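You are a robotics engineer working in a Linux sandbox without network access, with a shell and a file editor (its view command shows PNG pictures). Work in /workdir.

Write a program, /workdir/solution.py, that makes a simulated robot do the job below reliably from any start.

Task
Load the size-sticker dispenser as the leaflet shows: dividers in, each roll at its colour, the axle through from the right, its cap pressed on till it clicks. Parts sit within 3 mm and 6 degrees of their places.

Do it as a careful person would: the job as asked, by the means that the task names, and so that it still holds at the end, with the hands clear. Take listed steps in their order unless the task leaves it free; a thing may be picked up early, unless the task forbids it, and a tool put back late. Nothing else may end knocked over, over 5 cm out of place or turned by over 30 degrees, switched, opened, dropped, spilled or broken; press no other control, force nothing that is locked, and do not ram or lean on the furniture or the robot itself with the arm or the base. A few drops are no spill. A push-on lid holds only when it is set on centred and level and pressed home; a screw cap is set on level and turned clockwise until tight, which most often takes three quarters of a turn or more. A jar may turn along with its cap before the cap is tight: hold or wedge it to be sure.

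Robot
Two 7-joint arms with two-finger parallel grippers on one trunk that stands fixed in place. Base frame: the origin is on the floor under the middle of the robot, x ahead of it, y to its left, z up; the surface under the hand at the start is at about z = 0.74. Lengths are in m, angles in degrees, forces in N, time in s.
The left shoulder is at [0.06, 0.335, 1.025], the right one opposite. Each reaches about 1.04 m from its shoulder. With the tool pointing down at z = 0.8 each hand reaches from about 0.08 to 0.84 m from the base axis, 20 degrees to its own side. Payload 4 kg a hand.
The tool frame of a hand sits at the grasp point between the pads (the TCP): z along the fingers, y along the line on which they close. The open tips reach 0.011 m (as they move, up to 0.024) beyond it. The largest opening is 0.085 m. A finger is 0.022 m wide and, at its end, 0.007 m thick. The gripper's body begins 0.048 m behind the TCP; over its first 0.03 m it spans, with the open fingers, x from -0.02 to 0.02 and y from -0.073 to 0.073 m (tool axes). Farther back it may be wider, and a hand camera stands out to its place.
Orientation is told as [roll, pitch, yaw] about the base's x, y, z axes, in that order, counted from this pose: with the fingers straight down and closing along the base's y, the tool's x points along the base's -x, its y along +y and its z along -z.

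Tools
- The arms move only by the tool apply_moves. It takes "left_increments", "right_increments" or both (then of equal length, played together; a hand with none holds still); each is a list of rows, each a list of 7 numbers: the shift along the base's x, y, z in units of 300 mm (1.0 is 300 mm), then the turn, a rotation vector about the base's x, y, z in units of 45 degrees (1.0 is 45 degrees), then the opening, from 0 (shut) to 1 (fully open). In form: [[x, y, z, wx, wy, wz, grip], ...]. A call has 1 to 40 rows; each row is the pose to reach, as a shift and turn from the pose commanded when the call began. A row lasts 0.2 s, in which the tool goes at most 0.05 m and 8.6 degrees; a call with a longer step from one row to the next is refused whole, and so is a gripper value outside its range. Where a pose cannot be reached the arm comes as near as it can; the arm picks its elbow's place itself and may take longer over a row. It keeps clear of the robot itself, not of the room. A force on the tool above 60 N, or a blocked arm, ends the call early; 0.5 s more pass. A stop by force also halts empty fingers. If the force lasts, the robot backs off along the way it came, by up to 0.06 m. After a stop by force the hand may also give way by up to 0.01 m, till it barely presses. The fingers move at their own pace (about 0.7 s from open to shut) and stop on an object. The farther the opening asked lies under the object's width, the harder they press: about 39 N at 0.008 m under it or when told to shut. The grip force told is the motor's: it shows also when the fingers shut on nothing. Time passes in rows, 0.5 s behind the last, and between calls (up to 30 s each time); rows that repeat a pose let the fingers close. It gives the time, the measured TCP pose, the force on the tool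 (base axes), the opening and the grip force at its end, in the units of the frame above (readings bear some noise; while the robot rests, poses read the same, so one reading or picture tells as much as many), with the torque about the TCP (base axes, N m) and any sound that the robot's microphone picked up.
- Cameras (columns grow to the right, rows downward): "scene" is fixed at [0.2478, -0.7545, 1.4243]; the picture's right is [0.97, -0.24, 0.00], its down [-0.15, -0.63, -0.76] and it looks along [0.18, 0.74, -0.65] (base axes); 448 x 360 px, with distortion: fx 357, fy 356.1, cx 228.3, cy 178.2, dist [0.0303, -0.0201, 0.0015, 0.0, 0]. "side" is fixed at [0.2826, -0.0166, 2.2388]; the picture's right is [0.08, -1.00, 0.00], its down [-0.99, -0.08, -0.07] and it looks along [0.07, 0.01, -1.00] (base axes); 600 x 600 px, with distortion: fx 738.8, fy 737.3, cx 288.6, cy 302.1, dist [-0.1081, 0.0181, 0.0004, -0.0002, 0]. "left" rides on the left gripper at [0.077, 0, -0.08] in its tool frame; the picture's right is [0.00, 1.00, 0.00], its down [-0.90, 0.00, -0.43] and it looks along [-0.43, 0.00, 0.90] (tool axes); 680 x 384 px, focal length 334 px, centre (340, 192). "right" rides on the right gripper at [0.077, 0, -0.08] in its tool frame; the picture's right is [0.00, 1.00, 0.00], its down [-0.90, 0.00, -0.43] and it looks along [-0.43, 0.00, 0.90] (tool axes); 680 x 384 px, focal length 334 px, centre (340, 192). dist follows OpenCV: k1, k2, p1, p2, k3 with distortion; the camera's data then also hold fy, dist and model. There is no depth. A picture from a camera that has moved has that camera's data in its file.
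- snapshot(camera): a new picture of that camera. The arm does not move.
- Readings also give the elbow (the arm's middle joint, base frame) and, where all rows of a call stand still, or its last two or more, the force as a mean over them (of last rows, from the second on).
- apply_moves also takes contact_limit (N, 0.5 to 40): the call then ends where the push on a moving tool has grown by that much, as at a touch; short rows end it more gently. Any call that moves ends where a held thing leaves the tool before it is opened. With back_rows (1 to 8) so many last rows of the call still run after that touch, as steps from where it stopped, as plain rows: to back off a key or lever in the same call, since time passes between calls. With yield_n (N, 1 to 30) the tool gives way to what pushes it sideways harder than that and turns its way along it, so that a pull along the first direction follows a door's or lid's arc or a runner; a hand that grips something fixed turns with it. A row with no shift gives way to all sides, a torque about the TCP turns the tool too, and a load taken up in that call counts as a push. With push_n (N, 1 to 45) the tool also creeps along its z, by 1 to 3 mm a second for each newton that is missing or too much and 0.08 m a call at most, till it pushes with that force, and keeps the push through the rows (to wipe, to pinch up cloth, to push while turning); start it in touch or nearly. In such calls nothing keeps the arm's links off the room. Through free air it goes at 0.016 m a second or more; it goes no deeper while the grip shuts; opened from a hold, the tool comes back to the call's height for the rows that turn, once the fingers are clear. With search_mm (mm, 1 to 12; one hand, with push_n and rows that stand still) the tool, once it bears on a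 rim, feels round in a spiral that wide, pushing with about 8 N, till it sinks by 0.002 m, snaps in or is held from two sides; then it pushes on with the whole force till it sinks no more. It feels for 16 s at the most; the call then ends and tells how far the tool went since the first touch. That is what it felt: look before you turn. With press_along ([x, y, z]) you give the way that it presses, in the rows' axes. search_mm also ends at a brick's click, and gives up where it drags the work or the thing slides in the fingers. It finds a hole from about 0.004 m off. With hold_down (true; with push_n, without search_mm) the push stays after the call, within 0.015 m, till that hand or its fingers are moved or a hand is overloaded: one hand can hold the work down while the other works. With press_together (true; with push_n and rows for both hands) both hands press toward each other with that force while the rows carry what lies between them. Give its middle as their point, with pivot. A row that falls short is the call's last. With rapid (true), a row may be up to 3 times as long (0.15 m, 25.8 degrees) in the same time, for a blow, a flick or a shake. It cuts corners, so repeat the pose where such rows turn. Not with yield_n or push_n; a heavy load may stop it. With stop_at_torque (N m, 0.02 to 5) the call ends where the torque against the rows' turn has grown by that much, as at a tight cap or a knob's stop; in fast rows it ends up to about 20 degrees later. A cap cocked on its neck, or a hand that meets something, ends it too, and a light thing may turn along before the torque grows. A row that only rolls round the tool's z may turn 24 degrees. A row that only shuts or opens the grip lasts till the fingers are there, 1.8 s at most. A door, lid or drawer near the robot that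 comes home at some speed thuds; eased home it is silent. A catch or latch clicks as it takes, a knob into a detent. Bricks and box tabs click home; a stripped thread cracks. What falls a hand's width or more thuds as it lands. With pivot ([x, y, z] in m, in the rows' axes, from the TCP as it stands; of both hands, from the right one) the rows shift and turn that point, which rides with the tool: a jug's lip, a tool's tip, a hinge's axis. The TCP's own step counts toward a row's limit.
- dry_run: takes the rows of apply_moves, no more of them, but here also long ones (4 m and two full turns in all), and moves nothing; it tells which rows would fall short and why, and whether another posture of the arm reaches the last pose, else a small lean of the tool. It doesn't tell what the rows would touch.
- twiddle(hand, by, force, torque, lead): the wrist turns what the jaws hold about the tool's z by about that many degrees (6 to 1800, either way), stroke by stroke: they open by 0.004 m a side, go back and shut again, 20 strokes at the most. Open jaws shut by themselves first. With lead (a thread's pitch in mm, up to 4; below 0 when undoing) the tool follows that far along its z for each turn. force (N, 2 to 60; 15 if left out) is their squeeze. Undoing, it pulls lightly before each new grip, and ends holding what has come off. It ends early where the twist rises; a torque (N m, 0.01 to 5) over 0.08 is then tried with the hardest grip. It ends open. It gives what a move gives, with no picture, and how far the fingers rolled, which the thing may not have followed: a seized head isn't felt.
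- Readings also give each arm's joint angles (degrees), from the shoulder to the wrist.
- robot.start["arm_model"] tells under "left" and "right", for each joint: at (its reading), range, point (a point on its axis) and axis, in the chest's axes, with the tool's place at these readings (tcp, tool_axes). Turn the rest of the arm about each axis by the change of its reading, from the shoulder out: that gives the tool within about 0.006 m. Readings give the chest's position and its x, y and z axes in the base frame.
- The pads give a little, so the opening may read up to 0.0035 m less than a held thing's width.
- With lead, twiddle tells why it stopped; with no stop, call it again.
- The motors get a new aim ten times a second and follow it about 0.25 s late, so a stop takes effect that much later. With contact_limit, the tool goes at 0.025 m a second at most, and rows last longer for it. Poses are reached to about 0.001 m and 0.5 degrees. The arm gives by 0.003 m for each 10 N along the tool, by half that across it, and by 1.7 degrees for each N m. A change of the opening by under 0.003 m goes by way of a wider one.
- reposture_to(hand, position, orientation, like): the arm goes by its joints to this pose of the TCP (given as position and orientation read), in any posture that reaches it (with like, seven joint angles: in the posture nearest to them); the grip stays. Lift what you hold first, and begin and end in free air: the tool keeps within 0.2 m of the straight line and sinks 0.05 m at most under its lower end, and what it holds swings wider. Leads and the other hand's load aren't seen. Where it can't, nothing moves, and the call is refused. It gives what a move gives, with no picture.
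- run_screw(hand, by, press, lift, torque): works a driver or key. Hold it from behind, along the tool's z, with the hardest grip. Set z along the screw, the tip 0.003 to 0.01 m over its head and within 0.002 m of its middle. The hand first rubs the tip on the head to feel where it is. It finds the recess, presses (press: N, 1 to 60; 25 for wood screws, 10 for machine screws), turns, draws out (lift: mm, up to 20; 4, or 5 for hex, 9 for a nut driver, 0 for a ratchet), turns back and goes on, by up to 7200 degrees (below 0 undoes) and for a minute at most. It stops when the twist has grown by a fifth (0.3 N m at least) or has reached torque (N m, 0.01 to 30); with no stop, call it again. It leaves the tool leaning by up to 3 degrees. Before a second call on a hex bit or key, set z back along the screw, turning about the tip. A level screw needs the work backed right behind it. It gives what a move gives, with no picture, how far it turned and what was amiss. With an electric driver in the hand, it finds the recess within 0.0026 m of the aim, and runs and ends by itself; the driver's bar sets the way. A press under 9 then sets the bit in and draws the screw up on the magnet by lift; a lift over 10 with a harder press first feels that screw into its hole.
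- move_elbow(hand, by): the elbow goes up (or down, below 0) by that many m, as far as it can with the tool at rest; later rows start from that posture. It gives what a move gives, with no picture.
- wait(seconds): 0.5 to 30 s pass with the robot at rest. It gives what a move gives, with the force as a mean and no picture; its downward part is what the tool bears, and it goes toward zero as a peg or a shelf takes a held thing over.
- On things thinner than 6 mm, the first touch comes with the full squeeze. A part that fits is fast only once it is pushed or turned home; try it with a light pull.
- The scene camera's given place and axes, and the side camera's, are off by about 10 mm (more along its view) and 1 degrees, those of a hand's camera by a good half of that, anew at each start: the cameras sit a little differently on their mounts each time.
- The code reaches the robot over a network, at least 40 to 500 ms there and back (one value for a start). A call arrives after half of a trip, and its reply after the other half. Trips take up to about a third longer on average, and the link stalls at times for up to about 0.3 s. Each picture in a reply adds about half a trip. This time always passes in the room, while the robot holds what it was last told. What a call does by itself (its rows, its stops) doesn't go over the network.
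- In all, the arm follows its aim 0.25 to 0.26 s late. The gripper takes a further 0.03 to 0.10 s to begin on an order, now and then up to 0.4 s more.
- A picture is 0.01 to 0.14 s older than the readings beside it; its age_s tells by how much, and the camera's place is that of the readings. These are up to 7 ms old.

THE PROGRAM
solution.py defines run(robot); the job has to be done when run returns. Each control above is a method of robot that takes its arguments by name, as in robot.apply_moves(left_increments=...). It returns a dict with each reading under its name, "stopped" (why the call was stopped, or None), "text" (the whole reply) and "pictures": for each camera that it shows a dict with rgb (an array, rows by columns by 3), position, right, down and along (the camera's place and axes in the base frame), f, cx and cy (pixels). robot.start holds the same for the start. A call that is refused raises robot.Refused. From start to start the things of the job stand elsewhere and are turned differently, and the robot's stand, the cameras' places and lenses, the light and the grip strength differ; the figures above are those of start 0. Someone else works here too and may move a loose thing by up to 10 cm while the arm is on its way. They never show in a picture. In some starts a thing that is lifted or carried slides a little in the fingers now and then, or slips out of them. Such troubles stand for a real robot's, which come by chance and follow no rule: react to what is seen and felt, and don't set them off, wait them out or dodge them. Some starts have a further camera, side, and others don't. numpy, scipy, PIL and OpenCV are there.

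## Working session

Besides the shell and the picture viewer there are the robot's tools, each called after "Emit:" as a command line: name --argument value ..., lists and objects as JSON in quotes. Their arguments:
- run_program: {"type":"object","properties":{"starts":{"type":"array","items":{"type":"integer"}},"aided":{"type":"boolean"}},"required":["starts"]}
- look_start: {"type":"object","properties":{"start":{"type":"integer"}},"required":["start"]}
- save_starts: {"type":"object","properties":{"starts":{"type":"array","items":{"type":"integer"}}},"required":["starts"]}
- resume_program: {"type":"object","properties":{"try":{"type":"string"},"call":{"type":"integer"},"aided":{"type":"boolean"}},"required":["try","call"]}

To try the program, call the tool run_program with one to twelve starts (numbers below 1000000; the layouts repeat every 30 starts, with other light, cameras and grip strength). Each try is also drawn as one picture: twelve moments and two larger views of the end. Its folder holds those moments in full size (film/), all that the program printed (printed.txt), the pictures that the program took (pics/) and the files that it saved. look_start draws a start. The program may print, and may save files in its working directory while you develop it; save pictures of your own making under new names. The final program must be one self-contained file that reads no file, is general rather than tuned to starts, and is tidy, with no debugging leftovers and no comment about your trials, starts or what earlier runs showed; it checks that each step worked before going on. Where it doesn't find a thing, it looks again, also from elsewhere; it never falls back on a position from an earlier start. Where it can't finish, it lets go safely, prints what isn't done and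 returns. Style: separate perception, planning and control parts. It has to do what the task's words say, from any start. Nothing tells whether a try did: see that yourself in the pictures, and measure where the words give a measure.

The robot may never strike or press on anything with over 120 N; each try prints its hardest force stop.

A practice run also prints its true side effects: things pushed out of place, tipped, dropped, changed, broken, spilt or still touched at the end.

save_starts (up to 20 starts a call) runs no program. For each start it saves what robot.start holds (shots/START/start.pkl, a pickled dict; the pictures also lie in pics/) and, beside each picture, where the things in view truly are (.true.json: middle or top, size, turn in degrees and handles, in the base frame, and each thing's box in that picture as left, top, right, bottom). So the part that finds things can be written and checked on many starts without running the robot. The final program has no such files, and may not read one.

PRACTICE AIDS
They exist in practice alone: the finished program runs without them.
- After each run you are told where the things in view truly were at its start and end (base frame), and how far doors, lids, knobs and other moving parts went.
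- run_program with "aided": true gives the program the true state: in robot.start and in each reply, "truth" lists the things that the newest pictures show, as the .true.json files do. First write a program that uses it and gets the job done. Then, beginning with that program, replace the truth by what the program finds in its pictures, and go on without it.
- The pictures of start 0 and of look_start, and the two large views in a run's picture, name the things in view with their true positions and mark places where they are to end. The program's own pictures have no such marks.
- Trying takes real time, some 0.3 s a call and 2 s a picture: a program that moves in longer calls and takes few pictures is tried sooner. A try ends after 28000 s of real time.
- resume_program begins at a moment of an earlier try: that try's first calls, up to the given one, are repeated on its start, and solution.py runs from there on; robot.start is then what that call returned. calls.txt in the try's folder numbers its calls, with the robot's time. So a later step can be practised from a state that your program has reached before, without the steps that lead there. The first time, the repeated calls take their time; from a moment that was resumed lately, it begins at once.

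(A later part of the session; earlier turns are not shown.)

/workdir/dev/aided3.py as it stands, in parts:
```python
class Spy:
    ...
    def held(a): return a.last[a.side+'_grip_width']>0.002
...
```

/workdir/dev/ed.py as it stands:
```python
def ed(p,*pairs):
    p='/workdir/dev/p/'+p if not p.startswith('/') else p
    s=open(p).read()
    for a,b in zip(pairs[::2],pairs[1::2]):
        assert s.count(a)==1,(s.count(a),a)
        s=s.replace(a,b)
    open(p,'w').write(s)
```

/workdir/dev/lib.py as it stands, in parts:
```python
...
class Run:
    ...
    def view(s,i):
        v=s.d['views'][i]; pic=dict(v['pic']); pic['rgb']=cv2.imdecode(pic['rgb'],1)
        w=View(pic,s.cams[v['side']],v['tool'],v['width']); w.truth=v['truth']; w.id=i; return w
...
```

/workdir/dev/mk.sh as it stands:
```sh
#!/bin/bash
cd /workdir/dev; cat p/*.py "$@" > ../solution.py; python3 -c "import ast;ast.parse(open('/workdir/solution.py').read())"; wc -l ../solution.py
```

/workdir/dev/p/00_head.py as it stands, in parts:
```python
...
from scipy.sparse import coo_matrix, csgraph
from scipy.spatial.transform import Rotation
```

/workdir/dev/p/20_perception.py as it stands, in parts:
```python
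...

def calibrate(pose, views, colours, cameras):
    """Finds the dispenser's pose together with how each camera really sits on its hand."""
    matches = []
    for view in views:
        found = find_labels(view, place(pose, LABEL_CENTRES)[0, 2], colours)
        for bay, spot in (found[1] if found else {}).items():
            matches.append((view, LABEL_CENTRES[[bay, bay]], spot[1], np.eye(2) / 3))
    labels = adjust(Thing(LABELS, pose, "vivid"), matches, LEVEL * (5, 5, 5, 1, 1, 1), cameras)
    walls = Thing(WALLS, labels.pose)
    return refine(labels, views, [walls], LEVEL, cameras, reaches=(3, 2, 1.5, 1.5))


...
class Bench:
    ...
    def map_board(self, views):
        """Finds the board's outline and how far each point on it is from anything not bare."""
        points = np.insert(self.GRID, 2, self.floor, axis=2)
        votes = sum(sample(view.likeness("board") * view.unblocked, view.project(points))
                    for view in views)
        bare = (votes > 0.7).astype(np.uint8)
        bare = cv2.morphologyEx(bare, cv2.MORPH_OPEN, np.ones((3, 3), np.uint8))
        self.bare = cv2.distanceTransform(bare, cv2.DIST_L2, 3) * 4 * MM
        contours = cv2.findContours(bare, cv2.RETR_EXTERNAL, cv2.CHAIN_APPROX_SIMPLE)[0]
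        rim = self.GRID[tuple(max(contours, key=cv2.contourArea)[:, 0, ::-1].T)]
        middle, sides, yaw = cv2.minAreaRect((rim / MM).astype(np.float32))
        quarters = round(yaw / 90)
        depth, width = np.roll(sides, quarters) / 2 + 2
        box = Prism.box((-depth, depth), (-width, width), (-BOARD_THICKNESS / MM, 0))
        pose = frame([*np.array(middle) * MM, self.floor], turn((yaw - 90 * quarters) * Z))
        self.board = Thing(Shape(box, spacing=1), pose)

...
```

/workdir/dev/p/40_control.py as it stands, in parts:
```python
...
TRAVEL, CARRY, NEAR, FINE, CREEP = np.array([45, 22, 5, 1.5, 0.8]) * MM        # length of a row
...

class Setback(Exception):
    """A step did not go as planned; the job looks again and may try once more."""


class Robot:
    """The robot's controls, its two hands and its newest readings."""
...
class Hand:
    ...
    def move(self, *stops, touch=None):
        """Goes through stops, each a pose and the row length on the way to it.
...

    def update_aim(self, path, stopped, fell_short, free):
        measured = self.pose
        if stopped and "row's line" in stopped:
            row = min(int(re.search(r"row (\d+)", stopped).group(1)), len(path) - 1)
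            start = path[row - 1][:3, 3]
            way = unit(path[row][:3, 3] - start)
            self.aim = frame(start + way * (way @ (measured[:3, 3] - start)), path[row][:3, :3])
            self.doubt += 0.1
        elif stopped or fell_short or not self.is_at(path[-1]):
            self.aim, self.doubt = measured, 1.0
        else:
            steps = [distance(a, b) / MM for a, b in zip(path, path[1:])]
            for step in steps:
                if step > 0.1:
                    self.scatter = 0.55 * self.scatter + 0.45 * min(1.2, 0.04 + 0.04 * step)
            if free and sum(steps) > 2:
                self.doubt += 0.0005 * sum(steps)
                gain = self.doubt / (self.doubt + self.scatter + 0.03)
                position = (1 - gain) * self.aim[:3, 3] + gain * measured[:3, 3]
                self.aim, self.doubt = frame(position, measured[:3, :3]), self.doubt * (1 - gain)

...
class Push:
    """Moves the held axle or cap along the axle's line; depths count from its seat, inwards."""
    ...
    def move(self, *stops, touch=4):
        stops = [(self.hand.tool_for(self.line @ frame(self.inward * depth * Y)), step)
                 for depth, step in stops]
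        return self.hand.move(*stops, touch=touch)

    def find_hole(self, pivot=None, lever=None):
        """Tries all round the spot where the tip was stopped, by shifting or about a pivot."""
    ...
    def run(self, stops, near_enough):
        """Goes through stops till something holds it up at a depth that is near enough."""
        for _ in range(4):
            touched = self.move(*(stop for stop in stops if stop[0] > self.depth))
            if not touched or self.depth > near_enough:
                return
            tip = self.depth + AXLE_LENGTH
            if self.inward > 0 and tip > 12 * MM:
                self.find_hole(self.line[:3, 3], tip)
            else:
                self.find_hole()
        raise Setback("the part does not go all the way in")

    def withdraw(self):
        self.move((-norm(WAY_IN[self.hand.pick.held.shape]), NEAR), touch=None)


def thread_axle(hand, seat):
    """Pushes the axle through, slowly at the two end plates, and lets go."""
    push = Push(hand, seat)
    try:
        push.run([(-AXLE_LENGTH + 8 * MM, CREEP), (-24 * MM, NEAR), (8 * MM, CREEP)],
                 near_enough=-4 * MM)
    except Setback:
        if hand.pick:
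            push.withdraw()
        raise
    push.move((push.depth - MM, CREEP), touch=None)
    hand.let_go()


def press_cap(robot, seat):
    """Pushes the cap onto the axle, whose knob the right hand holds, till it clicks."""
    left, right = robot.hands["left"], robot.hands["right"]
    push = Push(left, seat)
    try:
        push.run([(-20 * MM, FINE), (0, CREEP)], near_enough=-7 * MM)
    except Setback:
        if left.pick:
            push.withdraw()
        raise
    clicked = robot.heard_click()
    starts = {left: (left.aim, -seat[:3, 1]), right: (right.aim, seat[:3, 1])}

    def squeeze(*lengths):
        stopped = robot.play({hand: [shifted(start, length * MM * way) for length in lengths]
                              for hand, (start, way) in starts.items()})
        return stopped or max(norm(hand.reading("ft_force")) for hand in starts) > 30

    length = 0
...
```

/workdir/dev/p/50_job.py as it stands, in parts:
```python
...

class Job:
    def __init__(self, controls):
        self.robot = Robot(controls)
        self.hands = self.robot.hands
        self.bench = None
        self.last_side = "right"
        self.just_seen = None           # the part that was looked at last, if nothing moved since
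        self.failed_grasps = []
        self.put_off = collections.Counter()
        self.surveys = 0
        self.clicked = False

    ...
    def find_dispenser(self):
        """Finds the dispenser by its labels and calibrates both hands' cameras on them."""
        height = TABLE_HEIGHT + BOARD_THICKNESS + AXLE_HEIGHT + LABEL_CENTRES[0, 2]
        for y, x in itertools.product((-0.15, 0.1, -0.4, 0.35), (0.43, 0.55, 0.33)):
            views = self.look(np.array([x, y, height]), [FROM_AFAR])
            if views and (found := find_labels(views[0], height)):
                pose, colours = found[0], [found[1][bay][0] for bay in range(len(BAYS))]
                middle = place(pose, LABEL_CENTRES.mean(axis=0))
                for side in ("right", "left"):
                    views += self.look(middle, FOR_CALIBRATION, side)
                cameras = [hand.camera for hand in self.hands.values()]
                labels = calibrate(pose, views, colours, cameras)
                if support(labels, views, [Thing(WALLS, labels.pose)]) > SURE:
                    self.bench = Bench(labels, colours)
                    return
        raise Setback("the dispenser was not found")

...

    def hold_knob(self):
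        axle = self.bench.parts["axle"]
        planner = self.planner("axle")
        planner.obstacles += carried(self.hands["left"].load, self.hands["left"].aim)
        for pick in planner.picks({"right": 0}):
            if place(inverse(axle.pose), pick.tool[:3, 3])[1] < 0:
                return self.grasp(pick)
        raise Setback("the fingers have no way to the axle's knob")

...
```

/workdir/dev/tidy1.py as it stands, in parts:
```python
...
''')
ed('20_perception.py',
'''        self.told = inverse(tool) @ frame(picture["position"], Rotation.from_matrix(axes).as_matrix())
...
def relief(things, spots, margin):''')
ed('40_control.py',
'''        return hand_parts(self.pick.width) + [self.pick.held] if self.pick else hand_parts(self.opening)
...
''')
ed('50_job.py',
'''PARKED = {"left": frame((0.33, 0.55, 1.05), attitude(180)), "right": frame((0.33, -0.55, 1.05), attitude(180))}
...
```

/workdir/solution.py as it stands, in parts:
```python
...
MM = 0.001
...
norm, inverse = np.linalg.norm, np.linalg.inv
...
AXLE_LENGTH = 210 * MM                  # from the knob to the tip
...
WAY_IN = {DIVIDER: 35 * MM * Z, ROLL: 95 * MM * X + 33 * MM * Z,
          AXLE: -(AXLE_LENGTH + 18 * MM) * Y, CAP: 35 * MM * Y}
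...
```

Emit:
run_program --starts '[34,40,47,96,41,58]' --aided true

```text
start 34: the program ran to its end; ended at 999 s after 369 calls; force stops 0; side effects: none; picture: runs/031_start34/film.png
truly, at the start (base frame, m): red sticker roll middle [0.54, 0.01, 0.777], turned 0.0 degrees; yellow sticker roll middle [0.54, -0.6, 0.777], turned 0.0 degrees; green sticker roll middle [0.54, -0.46, 0.777], turned 0.0 degrees; blue sticker roll middle [0.54, 0.08, 0.777], turned 0.0 degrees; purple sticker roll middle [0.54, -0.53, 0.777], turned 0.0 degrees; orange sticker roll middle [0.54, -0.06, 0.777], turned 0.0 degrees; divider middle [0.38, 0.1, 0.788], turned -90.0 degrees; divider middle [0.38, 0.06, 0.788], turned -90.0 degrees; divider middle [0.38, 0.02, 0.788], turned -90.0 degrees; divider middle [0.38, -0.02, 0.788], turned -90.0 degrees; divider middle [0.38, -0.06, 0.788], turned -90.0 degrees; axle middle [0.379, -0.515, 0.767], turned -180.0 degrees; end cap middle [0.341, -0.2, 0.76], turned 0.0 degrees; sticker dispenser middle [0.481, -0.26, 0.779], turned -90.0 degrees; dispenser leaflet middle [0.749, -0.279, 0.873], turned -85.0 degrees; sticker kit board middle [0.44, -0.26, 0.755], turned -90.0 degrees
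truly, at the end (base frame, m): red sticker roll middle [0.49, -0.18, 0.788], turned 180.0 degrees; yellow sticker roll middle [0.49, -0.211, 0.788], turned -180.0 degrees; green sticker roll middle [0.49, -0.244, 0.788], turned -180.0 degrees; blue sticker roll middle [0.49, -0.276, 0.788], turned 180.0 degrees; purple sticker roll middle [0.49, -0.308, 0.788], turned 180.0 degrees; orange sticker roll middle [0.49, -0.34, 0.788], turned 180.0 degrees; divider middle [0.491, -0.196, 0.796], turned -90.0 degrees; divider middle [0.49, -0.228, 0.796], turned -90.0 degrees; divider middle [0.491, -0.26, 0.796], turned -90.0 degrees; divider middle [0.491, -0.292, 0.796], turned -90.0 degrees; divider middle [0.49, -0.324, 0.796], turned -90.0 degrees; axle middle [0.49, -0.263, 0.787], turned 180.0 degrees; end cap middle [0.49, -0.15, 0.787], turned 0.0 degrees; red heater lead middle [0.59, 0.52, 0.743]; white probe lead middle [0.59, 0.42, 0.743]; sticker dispenser middle [0.481, -0.26, 0.779], turned -90.0 degrees
The dispenser is loaded.

start 40: the program ran to its end; ended at 1064 s after 373 calls; force stops 0; side effects: none; picture: runs/031_start40/film.png
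truly, at the start (base frame, m): red sticker roll middle [0.49, 0.06, 0.777], turned 0.0 degrees; yellow sticker roll middle [0.49, -0.55, 0.777], turned 0.0 degrees; green sticker roll middle [0.49, -0.41, 0.777], turned 0.0 degrees; blue sticker roll middle [0.49, 0.13, 0.777], turned 0.0 degrees; purple sticker roll middle [0.49, -0.48, 0.777], turned 0.0 degrees; orange sticker roll middle [0.49, -0.01, 0.777], turned 0.0 degrees; divider middle [0.33, 0.15, 0.788], turned -90.0 degrees; divider middle [0.33, 0.11, 0.788], turned -90.0 degrees; divider middle [0.33, 0.07, 0.788], turned -90.0 degrees; divider middle [0.33, 0.03, 0.788], turned -90.0 degrees; divider middle [0.33, -0.01, 0.788], turned -90.0 degrees; axle middle [0.329, -0.465, 0.767], turned -180.0 degrees; end cap middle [0.291, -0.15, 0.76], turned 0.0 degrees; sticker dispenser middle [0.431, -0.21, 0.779], turned -90.0 degrees; dispenser leaflet middle [0.716, -0.202, 0.873], turned -90.0 degrees; sticker kit board middle [0.39, -0.21, 0.755], turned -90.0 degrees
truly, at the end (base frame, m): red sticker roll middle [0.44, -0.13, 0.788], turned 180.0 degrees; yellow sticker roll middle [0.44, -0.163, 0.788], turned 180.0 degrees; green sticker roll middle [0.44, -0.194, 0.788], turned 0.0 degrees; blue sticker roll middle [0.44, -0.227, 0.788], turned 180.0 degrees; purple sticker roll middle [0.44, -0.259, 0.788], turned 180.0 degrees; orange sticker roll middle [0.44, -0.289, 0.788], turned 180.0 degrees; divider middle [0.44, -0.146, 0.796], turned -90.0 degrees; divider middle [0.44, -0.178, 0.796], turned -90.0 degrees; divider middle [0.44, -0.21, 0.796], turned -90.0 degrees; divider middle [0.44, -0.242, 0.796], turned -90.0 degrees; divider middle [0.44, -0.274, 0.796], turned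 -90.0 degrees; axle middle [0.439, -0.214, 0.787], turned 180.0 degrees; end cap middle [0.44, -0.102, 0.787], turned 0.0 degrees; red heater lead middle [0.54, 0.57, 0.743]; white probe lead middle [0.54, 0.47, 0.743]; white probe lead middle [0.54, 0.67, 0.743]
The dispenser is loaded.

start 47: the program ran to its end; ended at 1025 s after 384 calls; force stops 0; side effects: none; picture: runs/031_start47/film.png
truly, at the start (base frame, m): red sticker roll middle [0.49, 0.16, 0.777], turned 0.0 degrees; yellow sticker roll middle [0.49, -0.45, 0.777], turned 0.0 degrees; green sticker roll middle [0.49, -0.31, 0.777], turned 0.0 degrees; blue sticker roll middle [0.49, 0.23, 0.777], turned 0.0 degrees; purple sticker roll middle [0.49, -0.38, 0.777], turned 0.0 degrees; orange sticker roll middle [0.49, 0.09, 0.777], turned 0.0 degrees; divider middle [0.33, 0.25, 0.788], turned -90.0 degrees; divider middle [0.33, 0.21, 0.788], turned -90.0 degrees; divider middle [0.33, 0.17, 0.788], turned -90.0 degrees; divider middle [0.33, 0.13, 0.788], turned -90.0 degrees; divider middle [0.33, 0.09, 0.788], turned -90.0 degrees; axle middle [0.329, -0.365, 0.767], turned 180.0 degrees; end cap middle [0.291, -0.05, 0.76], turned 0.0 degrees; sticker dispenser middle [0.431, -0.11, 0.779], turned -90.0 degrees; sticker kit board middle [0.39, -0.11, 0.755], turned -90.0 degrees; red heater lead middle [0.54, 0.47, 0.743]
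truly, at the end (base frame, m): red sticker roll middle [0.44, -0.031, 0.788], turned -180.0 degrees; yellow sticker roll middle [0.44, -0.062, 0.788], turned -180.0 degrees; green sticker roll middle [0.44, -0.093, 0.788], turned 180.0 degrees; blue sticker roll middle [0.44, -0.126, 0.788], turned 180.0 degrees; purple sticker roll middle [0.44, -0.158, 0.788], turned 180.0 degrees; orange sticker roll middle [0.44, -0.189, 0.788], turned -180.0 degrees; divider middle [0.441, -0.046, 0.796], turned -90.0 degrees; divider middle [0.44, -0.078, 0.796], turned -90.0 degrees; divider middle [0.439, -0.11, 0.796], turned -90.0 degrees; divider middle [0.441, -0.142, 0.796], turned -90.0 degrees; divider middle [0.439, -0.174, 0.796], turned -90.0 degrees; axle middle [0.44, -0.113, 0.787], turned 180.0 degrees; end cap middle [0.441, 0.0, 0.787], turned 0.0 degrees; white probe lead middle [0.54, 0.569, 0.743]; red heater lead middle [0.54, 0.47, 0.743]; red heater lead middle [0.54, 0.67, 0.743]
The dispenser is loaded.

start 96: the program ran to its end; ended at 999 s after 381 calls; force stops 0; side effects: none; picture: runs/031_start96/film.png
truly, at the start (base frame, m): red sticker roll middle [0.59, 0.16, 0.777], turned 0.0 degrees; yellow sticker roll middle [0.59, -0.45, 0.777], turned 0.0 degrees; green sticker roll middle [0.59, -0.31, 0.777], turned 0.0 degrees; blue sticker roll middle [0.59, 0.23, 0.777], turned 0.0 degrees; purple sticker roll middle [0.59, -0.38, 0.777], turned 0.0 degrees; orange sticker roll middle [0.59, 0.09, 0.777], turned 0.0 degrees; divider middle [0.43, 0.25, 0.788], turned -90.0 degrees; divider middle [0.43, 0.21, 0.788], turned -90.0 degrees; divider middle [0.43, 0.17, 0.788], turned -90.0 degrees; divider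 middle [0.43, 0.13, 0.788], turned -90.0 degrees; divider middle [0.43, 0.09, 0.788], turned -90.0 degrees; axle middle [0.429, -0.365, 0.767], turned -180.0 degrees; end cap middle [0.391, -0.05, 0.76], turned 0.0 degrees; sticker dispenser middle [0.531, -0.11, 0.779], turned -90.0 degrees; sticker kit board middle [0.49, -0.11, 0.755], turned -90.0 degrees; red heater lead middle [0.64, 0.47, 0.743]
truly, at the end (base frame, m): red sticker roll middle [0.54, -0.03, 0.788], turned -180.0 degrees; yellow sticker roll middle [0.54, -0.062, 0.788], turned -180.0 degrees; green sticker roll middle [0.54, -0.094, 0.788], turned -180.0 degrees; blue sticker roll middle [0.54, -0.126, 0.788], turned -180.0 degrees; purple sticker roll middle [0.54, -0.157, 0.788], turned 180.0 degrees; orange sticker roll middle [0.54, -0.19, 0.788], turned -180.0 degrees; divider middle [0.54, -0.046, 0.796], turned -90.0 degrees; divider middle [0.54, -0.078, 0.796], turned -90.0 degrees; divider middle [0.54, -0.11, 0.796], turned -90.0 degrees; divider middle [0.541, -0.142, 0.796], turned -90.0 degrees; divider middle [0.54, -0.174, 0.796], turned -90.0 degrees; axle middle [0.539, -0.113, 0.787], turned 180.0 degrees; end cap middle [0.54, 0.0, 0.787], turned 0.0 degrees; white probe lead middle [0.64, 0.57, 0.743]; red heater lead middle [0.64, 0.47, 0.743]
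The dispenser is loaded.

start 41: the program ran to its end; ended at 978 s after 379 calls; force stops 0; side effects: none; picture: runs/031_start41/film.png
truly, at the start (base frame, m): red sticker roll middle [0.54, 0.16, 0.777], turned 0.0 degrees; yellow sticker roll middle [0.54, -0.45, 0.777], turned 0.0 degrees; green sticker roll middle [0.54, -0.31, 0.777], turned 0.0 degrees; blue sticker roll middle [0.54, 0.23, 0.777], turned 0.0 degrees; purple sticker roll middle [0.54, -0.38, 0.777], turned 0.0 degrees; orange sticker roll middle [0.54, 0.09, 0.777], turned 0.0 degrees; divider middle [0.38, 0.25, 0.788], turned -90.0 degrees; divider middle [0.38, 0.21, 0.788], turned -90.0 degrees; divider middle [0.38, 0.17, 0.788], turned -90.0 degrees; divider middle [0.38, 0.13, 0.788], turned -90.0 degrees; divider middle [0.38, 0.09, 0.788], turned -90.0 degrees; axle middle [0.379, -0.365, 0.767], turned 180.0 degrees; end cap middle [0.341, -0.05, 0.76], turned 0.0 degrees; sticker dispenser middle [0.481, -0.11, 0.779], turned -90.0 degrees; sticker kit board middle [0.44, -0.11, 0.755], turned -90.0 degrees; dispenser leaflet middle [0.764, -0.096, 0.873], turned -78.0 degrees
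truly, at the end (base frame, m): red sticker roll middle [0.49, -0.03, 0.788], turned 180.0 degrees; yellow sticker roll middle [0.49, -0.061, 0.788], turned 1.0 degrees; green sticker roll middle [0.49, -0.095, 0.788], turned 180.0 degrees; blue sticker roll middle [0.49, -0.128, 0.788], turned 180.0 degrees; purple sticker roll middle [0.49, -0.158, 0.788], turned 180.0 degrees; orange sticker roll middle [0.49, -0.19, 0.788], turned 180.0 degrees; divider middle [0.49, -0.046, 0.796], turned -90.0 degrees; divider middle [0.491, -0.078, 0.796], turned -90.0 degrees; divider middle [0.491, -0.11, 0.796], turned -90.0 degrees; divider middle [0.49, -0.142, 0.796], turned -90.0 degrees; divider middle [0.49, -0.174, 0.796], turned -90.0 degrees; axle middle [0.49, -0.113, 0.787], turned -180.0 degrees; end cap middle [0.49, -0.001, 0.787], turned 0.0 degrees; white probe lead middle [0.59, 0.569, 0.743]; red heater lead middle [0.59, 0.47, 0.743]; red heater lead middle [0.59, 0.67, 0.743]
The dispenser is loaded.

start 58: the program ran to its end; ended at 1053 s after 392 calls; force stops 0; side effects: none; picture: runs/031_start58/film.png
truly, at the start (base frame, m): red sticker roll middle [0.59, 0.16, 0.777], turned 0.0 degrees; yellow sticker roll middle [0.59, -0.45, 0.777], turned 0.0 degrees; green sticker roll middle [0.59, -0.31, 0.777], turned 0.0 degrees; blue sticker roll middle [0.59, 0.23, 0.777], turned 0.0 degrees; purple sticker roll middle [0.59, -0.38, 0.777], turned 0.0 degrees; orange sticker roll middle [0.59, 0.09, 0.777], turned 0.0 degrees; divider middle [0.43, 0.25, 0.788], turned -90.0 degrees; divider middle [0.43, 0.21, 0.788], turned -90.0 degrees; divider middle [0.43, 0.17, 0.788], turned -90.0 degrees; divider middle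 [0.43, 0.13, 0.788], turned -90.0 degrees; divider middle [0.43, 0.09, 0.788], turned -90.0 degrees; axle middle [0.429, -0.365, 0.767], turned 180.0 degrees; end cap middle [0.391, -0.05, 0.76], turned 0.0 degrees; sticker kit board middle [0.49, -0.11, 0.755], turned -90.0 degrees; sticker dispenser middle [0.531, -0.11, 0.779], turned -90.0 degrees; red heater lead middle [0.64, 0.47, 0.743]
truly, at the end (base frame, m): red sticker roll middle [0.54, -0.031, 0.788], turned 180.0 degrees; yellow sticker roll middle [0.54, -0.061, 0.788], turned 180.0 degrees; green sticker roll middle [0.54, -0.094, 0.788], turned 180.0 degrees; blue sticker roll middle [0.54, -0.126, 0.788], turned 180.0 degrees; purple sticker roll middle [0.54, -0.158, 0.788], turned 180.0 degrees; orange sticker roll middle [0.54, -0.19, 0.788], turned -180.0 degrees; divider middle [0.541, -0.046, 0.796], turned -90.0 degrees; divider middle [0.54, -0.078, 0.796], turned -90.0 degrees; divider middle [0.54, -0.11, 0.796], turned -90.0 degrees; divider middle [0.54, -0.142, 0.796], turned -90.0 degrees; divider middle [0.539, -0.174, 0.796], turned -90.0 degrees; axle middle [0.54, -0.113, 0.787], turned 180.0 degrees; end cap middle [0.54, 0.0, 0.787], turned 0.0 degrees; red heater lead middle [0.64, 0.47, 0.743]
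The dispenser is loaded.
```

```bash
cd /workdir/dev; python3 sm.py '031*'
```

```text
===== 031_start34 [369 999s] end
  [47 97s] locate yellow roll v13-19 0.45 at [ 99.6 -340.1 28.1] tilt 90.5 yaw -179.8 | err [-0.3 0.2 1.1] true tilt 90.0 
  [162 417s] track True v47 [49.3 -0. 38. ] -0.09
  [254 693s] track True v71 [49.9 -0.1 38. ] -0.16
  [316 856s] held v89 [-0.02 -0. -0.36] turn [ 0.27 -0. -0.04] sup 0.83 at [ 49.5 -230.9 38.5] tilt 89.7 yaw -0.3 | err [ 0.6 0.4 -0.5] true tilt 90.0 y
  [350 956s] held v98 [-0. 0. -0.66] turn [ 0. -0. 0.] sup 0.64 at [ 50.6 144. 37.8] tilt 89.9 yaw -0.1 | err [-0.3 0.2 0.8] true tilt 91.0 yaw 14.0
   [354] ! snap ['heard: snap']
===== 031_start40 [373 1063s] end
  [47 105s] locate divider 1 v13-19 0.48 at [-59.1 199.6 43.4] tilt 1.7 yaw -179.2 | err [ 0.9 -0.2 5.2] true tilt 0.0 
  [107 300s] touch right short [-0.4 -0.5 18.2] [ 0.5 -0.1 1.5]
  [319 902s] held v89 [-0.02 -0.02 -0.52] turn [ 0.98 0. -0.09] sup 0.70 at [ 50.8 -231.6 36.5] tilt 89.4 yaw 0.1 | err [-0.2 -0.4 -0.7] true tilt 90.0 
  [353 1017s] held v98 [-0. 0. 1.61] turn [ 0. 0. -0.] sup 0.67 at [ 51.4 145.2 40.1] tilt 89.9 yaw 0.6 | err [ 0.4 -0.7 1. ] true tilt 91.0 yaw 5.0
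   [358] ! snap ['heard: snap']
===== 031_start41 [379 978s] end
  [47 90s] locate divider 3 v13-19 0.48 at [-58.9 199.8 43.3] tilt 1.8 yaw 180.0 | err [ 1.1 -0.2 4.9] true tilt 0.0 
  [326 841s] held v89 [-0.47 -0. -0.28] turn [ 0.53 -0. 0.1 ] sup 0.64 at [ 50.3 -230.6 37. ] tilt 89.7 yaw 0.0 | err [ 0.3 0.4 -0.5] true tilt 90.0 yaw
  [360 938s] held v98 [ 0. 0. -0.72] turn [ 0. -0. -0.] sup 0.62 at [ 50.8 144.2 36.9] tilt 89.9 yaw -0.1 | err [-0.3 0.2 -0.5] true tilt 89.0 yaw -11.0
   [364] ! snap ['heard: snap']
===== 031_start47 [384 1025s] end
  [132 346s] touch left short [-0.5 -0.4 20.7] [0.5 0. 0.3]
  [182 466s] touch right short [69.8 -1.9 23.8] [ 2. -0.1 -0.2]
  [331 884s] held v89 [-0.1 -0.01 0.28] turn [-0.08 -0. -0.15] sup 0.64 at [ 50.1 -231.1 37.9] tilt 90.1 yaw 0.1 | err [-0.1 -0.2 -0.5] true tilt 90.0 y
  [365 983s] held v98 [0. 0. 0.66] turn [0. 0. 0.] sup 0.53 at [ 53.8 144.1 39.3] tilt 90.0 yaw 0.1 | err [-0.4 -0. 1. ] true tilt 90.0 yaw 0.0
   [369] ! snap ['heard: snap']
===== 031_start58 [392 1053s] end
  [156 406s] touch left short [ 0.4 0.7 18. ] [-0.5 -1. 0.5]
  blue roll: [297 798s] PLAN right w56 o77 yaw -90 lean 15 cost -> [ 50. -16. 38.] yaw -90 lean 0 drop 0.0 1.3s
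  [332 898s] held v89 [ 0.66 -0.05 -4.92] turn [-3.54 0.01 -0.19] sup 0.68 at [ 50.3 -232.4 29.5] tilt 93.6 yaw -0.3 | err [ 0.2 -0.5 -2.1] true tilt 94
  [334 912s] touch right short [ -0.2 -218.5 -1.1] [ 0.1 -0.9 -1.2]
  [338 926s] touch right short [ -0.1 -35.4 0.3] [ 2.7 -1.1 -1.8]
  [372 1009s] held v98 none
   [377] ! snap ['heard: snap']
===== 031_start96 [381 999s] end
  blue roll: [293 760s] PLAN right w56 o77 yaw -90 lean 15 cost -> [ 50. -16. 38.] yaw -90 lean 0 drop 0.0 1.5s
  [328 859s] held v89 [-0.19 -0.01 -0.56] turn [ 0.8 0. -0.08] sup 0.71 at [ 49.1 -230.8 37.6] tilt 89.3 yaw 0.0 | err [ 0.1 0.3 -0.4] true tilt 89.0 ya
  [362 958s] held v98 [0. 0. 0.54] turn [0. 0. 0.] sup 0.66 at [ 48.4 143. 40. ] tilt 90.2 yaw 0.1 | err [ 0.4 0.1 -0. ] true tilt 91.0 yaw 5.0
   [366] ! snap ['heard: snap']
```

View /workdir/runs/031_start40/film.png

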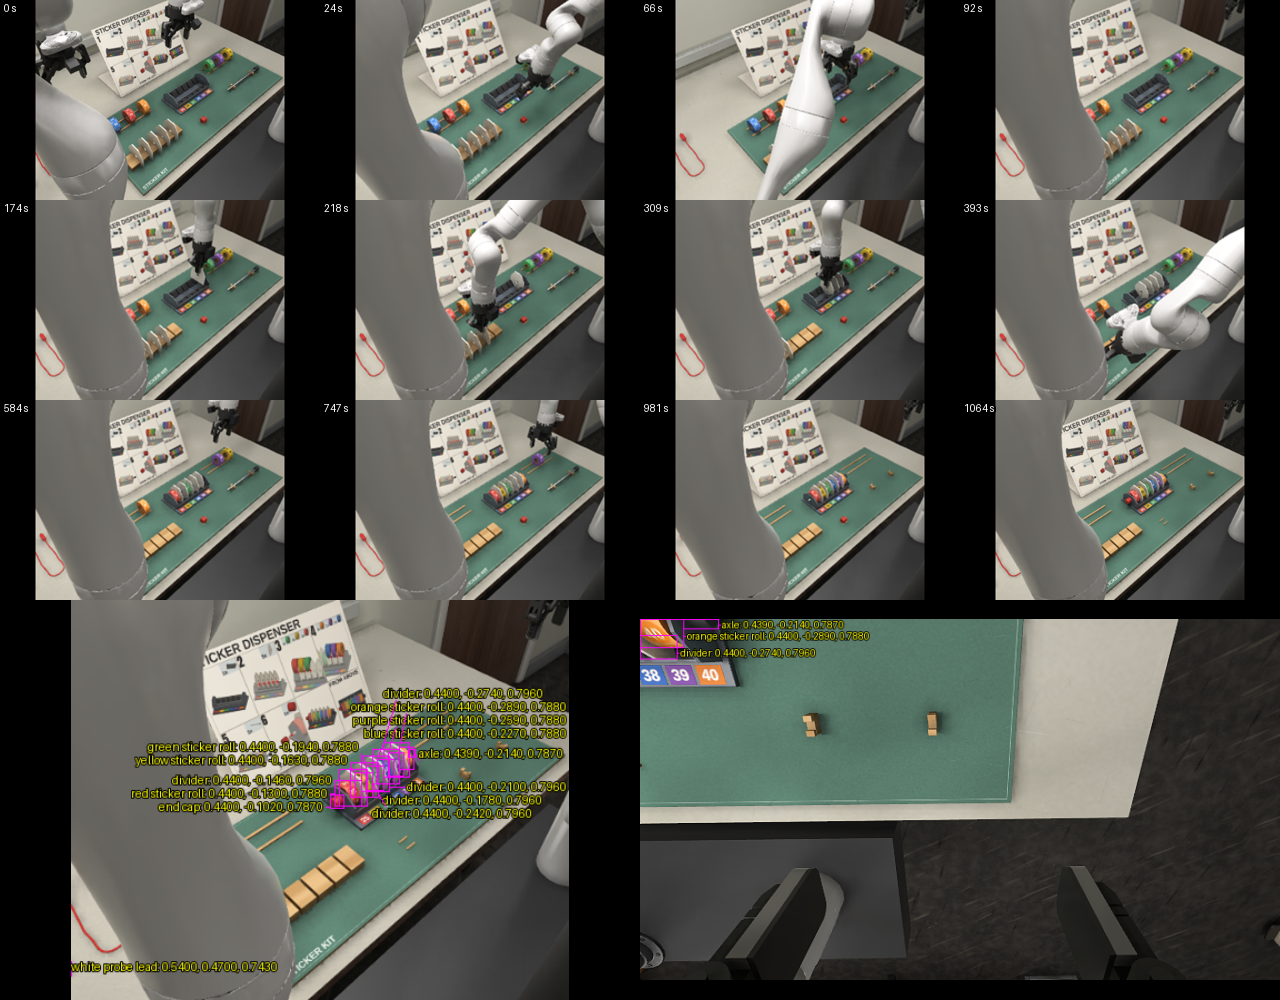

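```bash
cd /workdir/dev; cat > tidy2.py <<'E'
from ed import ed
ed('20_perception.py',
'''def calibrate(pose, views, colours, cameras):
    """Finds the dispenser's pose together with how each camera really sits on its hand."""
    matches = []
''','''def calibrate(pose, views, colours):
    """Finds the dispenser's pose together with how each camera really sits on its hand."""
    matches, cameras = [], list(dict.fromkeys(view.camera for view in views))
''',
'''        self.bare = cv2.distanceTransform(bare, cv2.DIST_L2, 3) * 4 * MM
''','''        if not bare.any():
            raise Setback("the board does not show")
        self.bare = cv2.distanceTransform(bare, cv2.DIST_L2, 3) * 4 * MM
''')
ed('00_head.py',
'''from scipy.spatial.transform import Rotation

''','''from scipy.spatial.transform import Rotation


class Setback(Exception):
    """A step did not go as planned; the job looks again and may try once more."""


''')
ed('40_control.py',
'''class Setback(Exception):
    """A step did not go as planned; the job looks again and may try once more."""


''','',
'''    def update_aim(self, path, stopped, fell_short, free):
''','''    def update_aim(self, path, stopped, fell_short, free):
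        """After a stop the aim is where the tool was halted; else readings and aim are blended."""
''',
'''        """Goes through stops till something holds it up at a depth that is near enough."""
        for _ in range(4):
            touched = self.move(*(stop for stop in stops if stop[0] > self.depth))
            if not touched or self.depth > near_enough:
                return
            tip = self.depth + AXLE_LENGTH
            if self.inward > 0 and tip > 12 * MM:
                self.find_hole(self.line[:3, 3], tip)
            else:
                self.find_hole()
        raise Setback("the part does not go all the way in")

    def withdraw(self):
        self.move((-norm(WAY_IN[self.hand.pick.held.shape]), NEAR), touch=None)
''','''        """Goes through stops till it is held up at a depth that is near enough, or draws back."""
        try:
            for _ in range(4):
                touched = self.move(*(stop for stop in stops if stop[0] > self.depth))
                if not touched or self.depth > near_enough:
                    return
                tip = self.depth + AXLE_LENGTH
                if self.inward > 0 and tip > 12 * MM:
                    self.find_hole(self.line[:3, 3], tip)
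                else:
                    self.find_hole()
            raise Setback("the part does not go all the way in")
        except Setback:
            if self.hand.pick:
                self.move((-norm(WAY_IN[self.hand.pick.held.shape]), NEAR), touch=None)
            raise
''',
'''    try:
        push.run([(-AXLE_LENGTH + 8 * MM, CREEP), (-24 * MM, NEAR), (8 * MM, CREEP)],
                 near_enough=-4 * MM)
    except Setback:
        if hand.pick:
            push.withdraw()
        raise
''','''    push.run([(-AXLE_LENGTH + 8 * MM, CREEP), (-24 * MM, NEAR), (8 * MM, CREEP)],
             near_enough=-4 * MM)
''',
'''    push = Push(left, seat)
    try:
        push.run([(-20 * MM, FINE), (0, CREEP)], near_enough=-7 * MM)
    except Setback:
        if left.pick:
            push.withdraw()
        raise
''','''    Push(left, seat).run([(-20 * MM, FINE), (0, CREEP)], near_enough=-7 * MM)
''',
'''    def squeeze(*lengths):
''','''    def squeeze(*lengths):
        """Moves both hands in by so many mm each, and tells whether that is too much."""
''')
ed('50_job.py',
'''                cameras = [hand.camera for hand in self.hands.values()]
                labels = calibrate(pose, views, colours, cameras)
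''','''                labels = calibrate(pose, views, colours)
''',
'''class Job:
    def __init__''','''class Job:
    """Puts the parts in one at a time: look at it, plan, move it, and look again to check."""

    def __init__''',
'''        self.put_off = collections.Counter()
''','''        self.put_off = collections.Counter()        # how often a part was found out of reach
''',
'''    def hold_knob(self):
''','''    def hold_knob(self):
        """The right hand backs up the axle, so that pressing the cap does not push it out."""
''')
E
python3 tidy2.py; ./mk.sh; awk 'length>100{print NR": "length": "$0}' ../solution.py; cd /tmp; python3 -c "
import sys; sys.path.insert(0,'/workdir'); import solution"; head -40 /workdir/solution.py; grep -n "open(\|pickle\|truth\|start[0-9]" /workdir/solution.py; tail -12 /workdir/solution.py; md5sum /workdir/solution.py; cp /workdir/solution.py /workdir/dev/old/solution_032.py
```

```text
1825 ../solution.py
"""Loads the size-sticker dispenser: dividers, rolls, axle, cap.

The file goes from geometry and the shapes of the kit through perception, planning and
control to the job that ties them together. Lengths are in m and angles in degrees.
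Poses are 4 x 4 matrices, in the base frame unless they are said to be in another.
"""
import collections
import contextlib
import functools
import itertools
import re
from dataclasses import dataclass, replace

import cv2
import numpy as np
from scipy.ndimage import grey_dilation
from scipy.optimize import least_squares
from scipy.sparse import coo_matrix, csgraph
from scipy.spatial.transform import Rotation


class Setback(Exception):
    """A step did not go as planned; the job looks again and may try once more."""


# ----------------------------------------------------------------------------------------
# Geometry
# ----------------------------------------------------------------------------------------

MM = 0.001
X, Y, Z = np.eye(3)
TOOL_DOWN = np.diag([-1.0, 1.0, -1.0])
norm, inverse = np.linalg.norm, np.linalg.inv


def unit(vectors):
    vectors = np.asarray(vectors, float)
    return vectors / np.maximum(norm(vectors, axis=-1, keepdims=True), 1e-12)


            try:
                action()
            except Setback as reason:
                print(f"Setback: {reason}.")
        left_over = self.to_do() if self.bench else ["all parts"]
        print(f"Not in place: {', '.join(left_over)}." if left_over else "The dispenser is loaded.")


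def run(robot):
    job = Job(robot)
    job.work()
    job.finish()
40fadec253274ce05705f1b0ac243c3c  /workdir/solution.py
```

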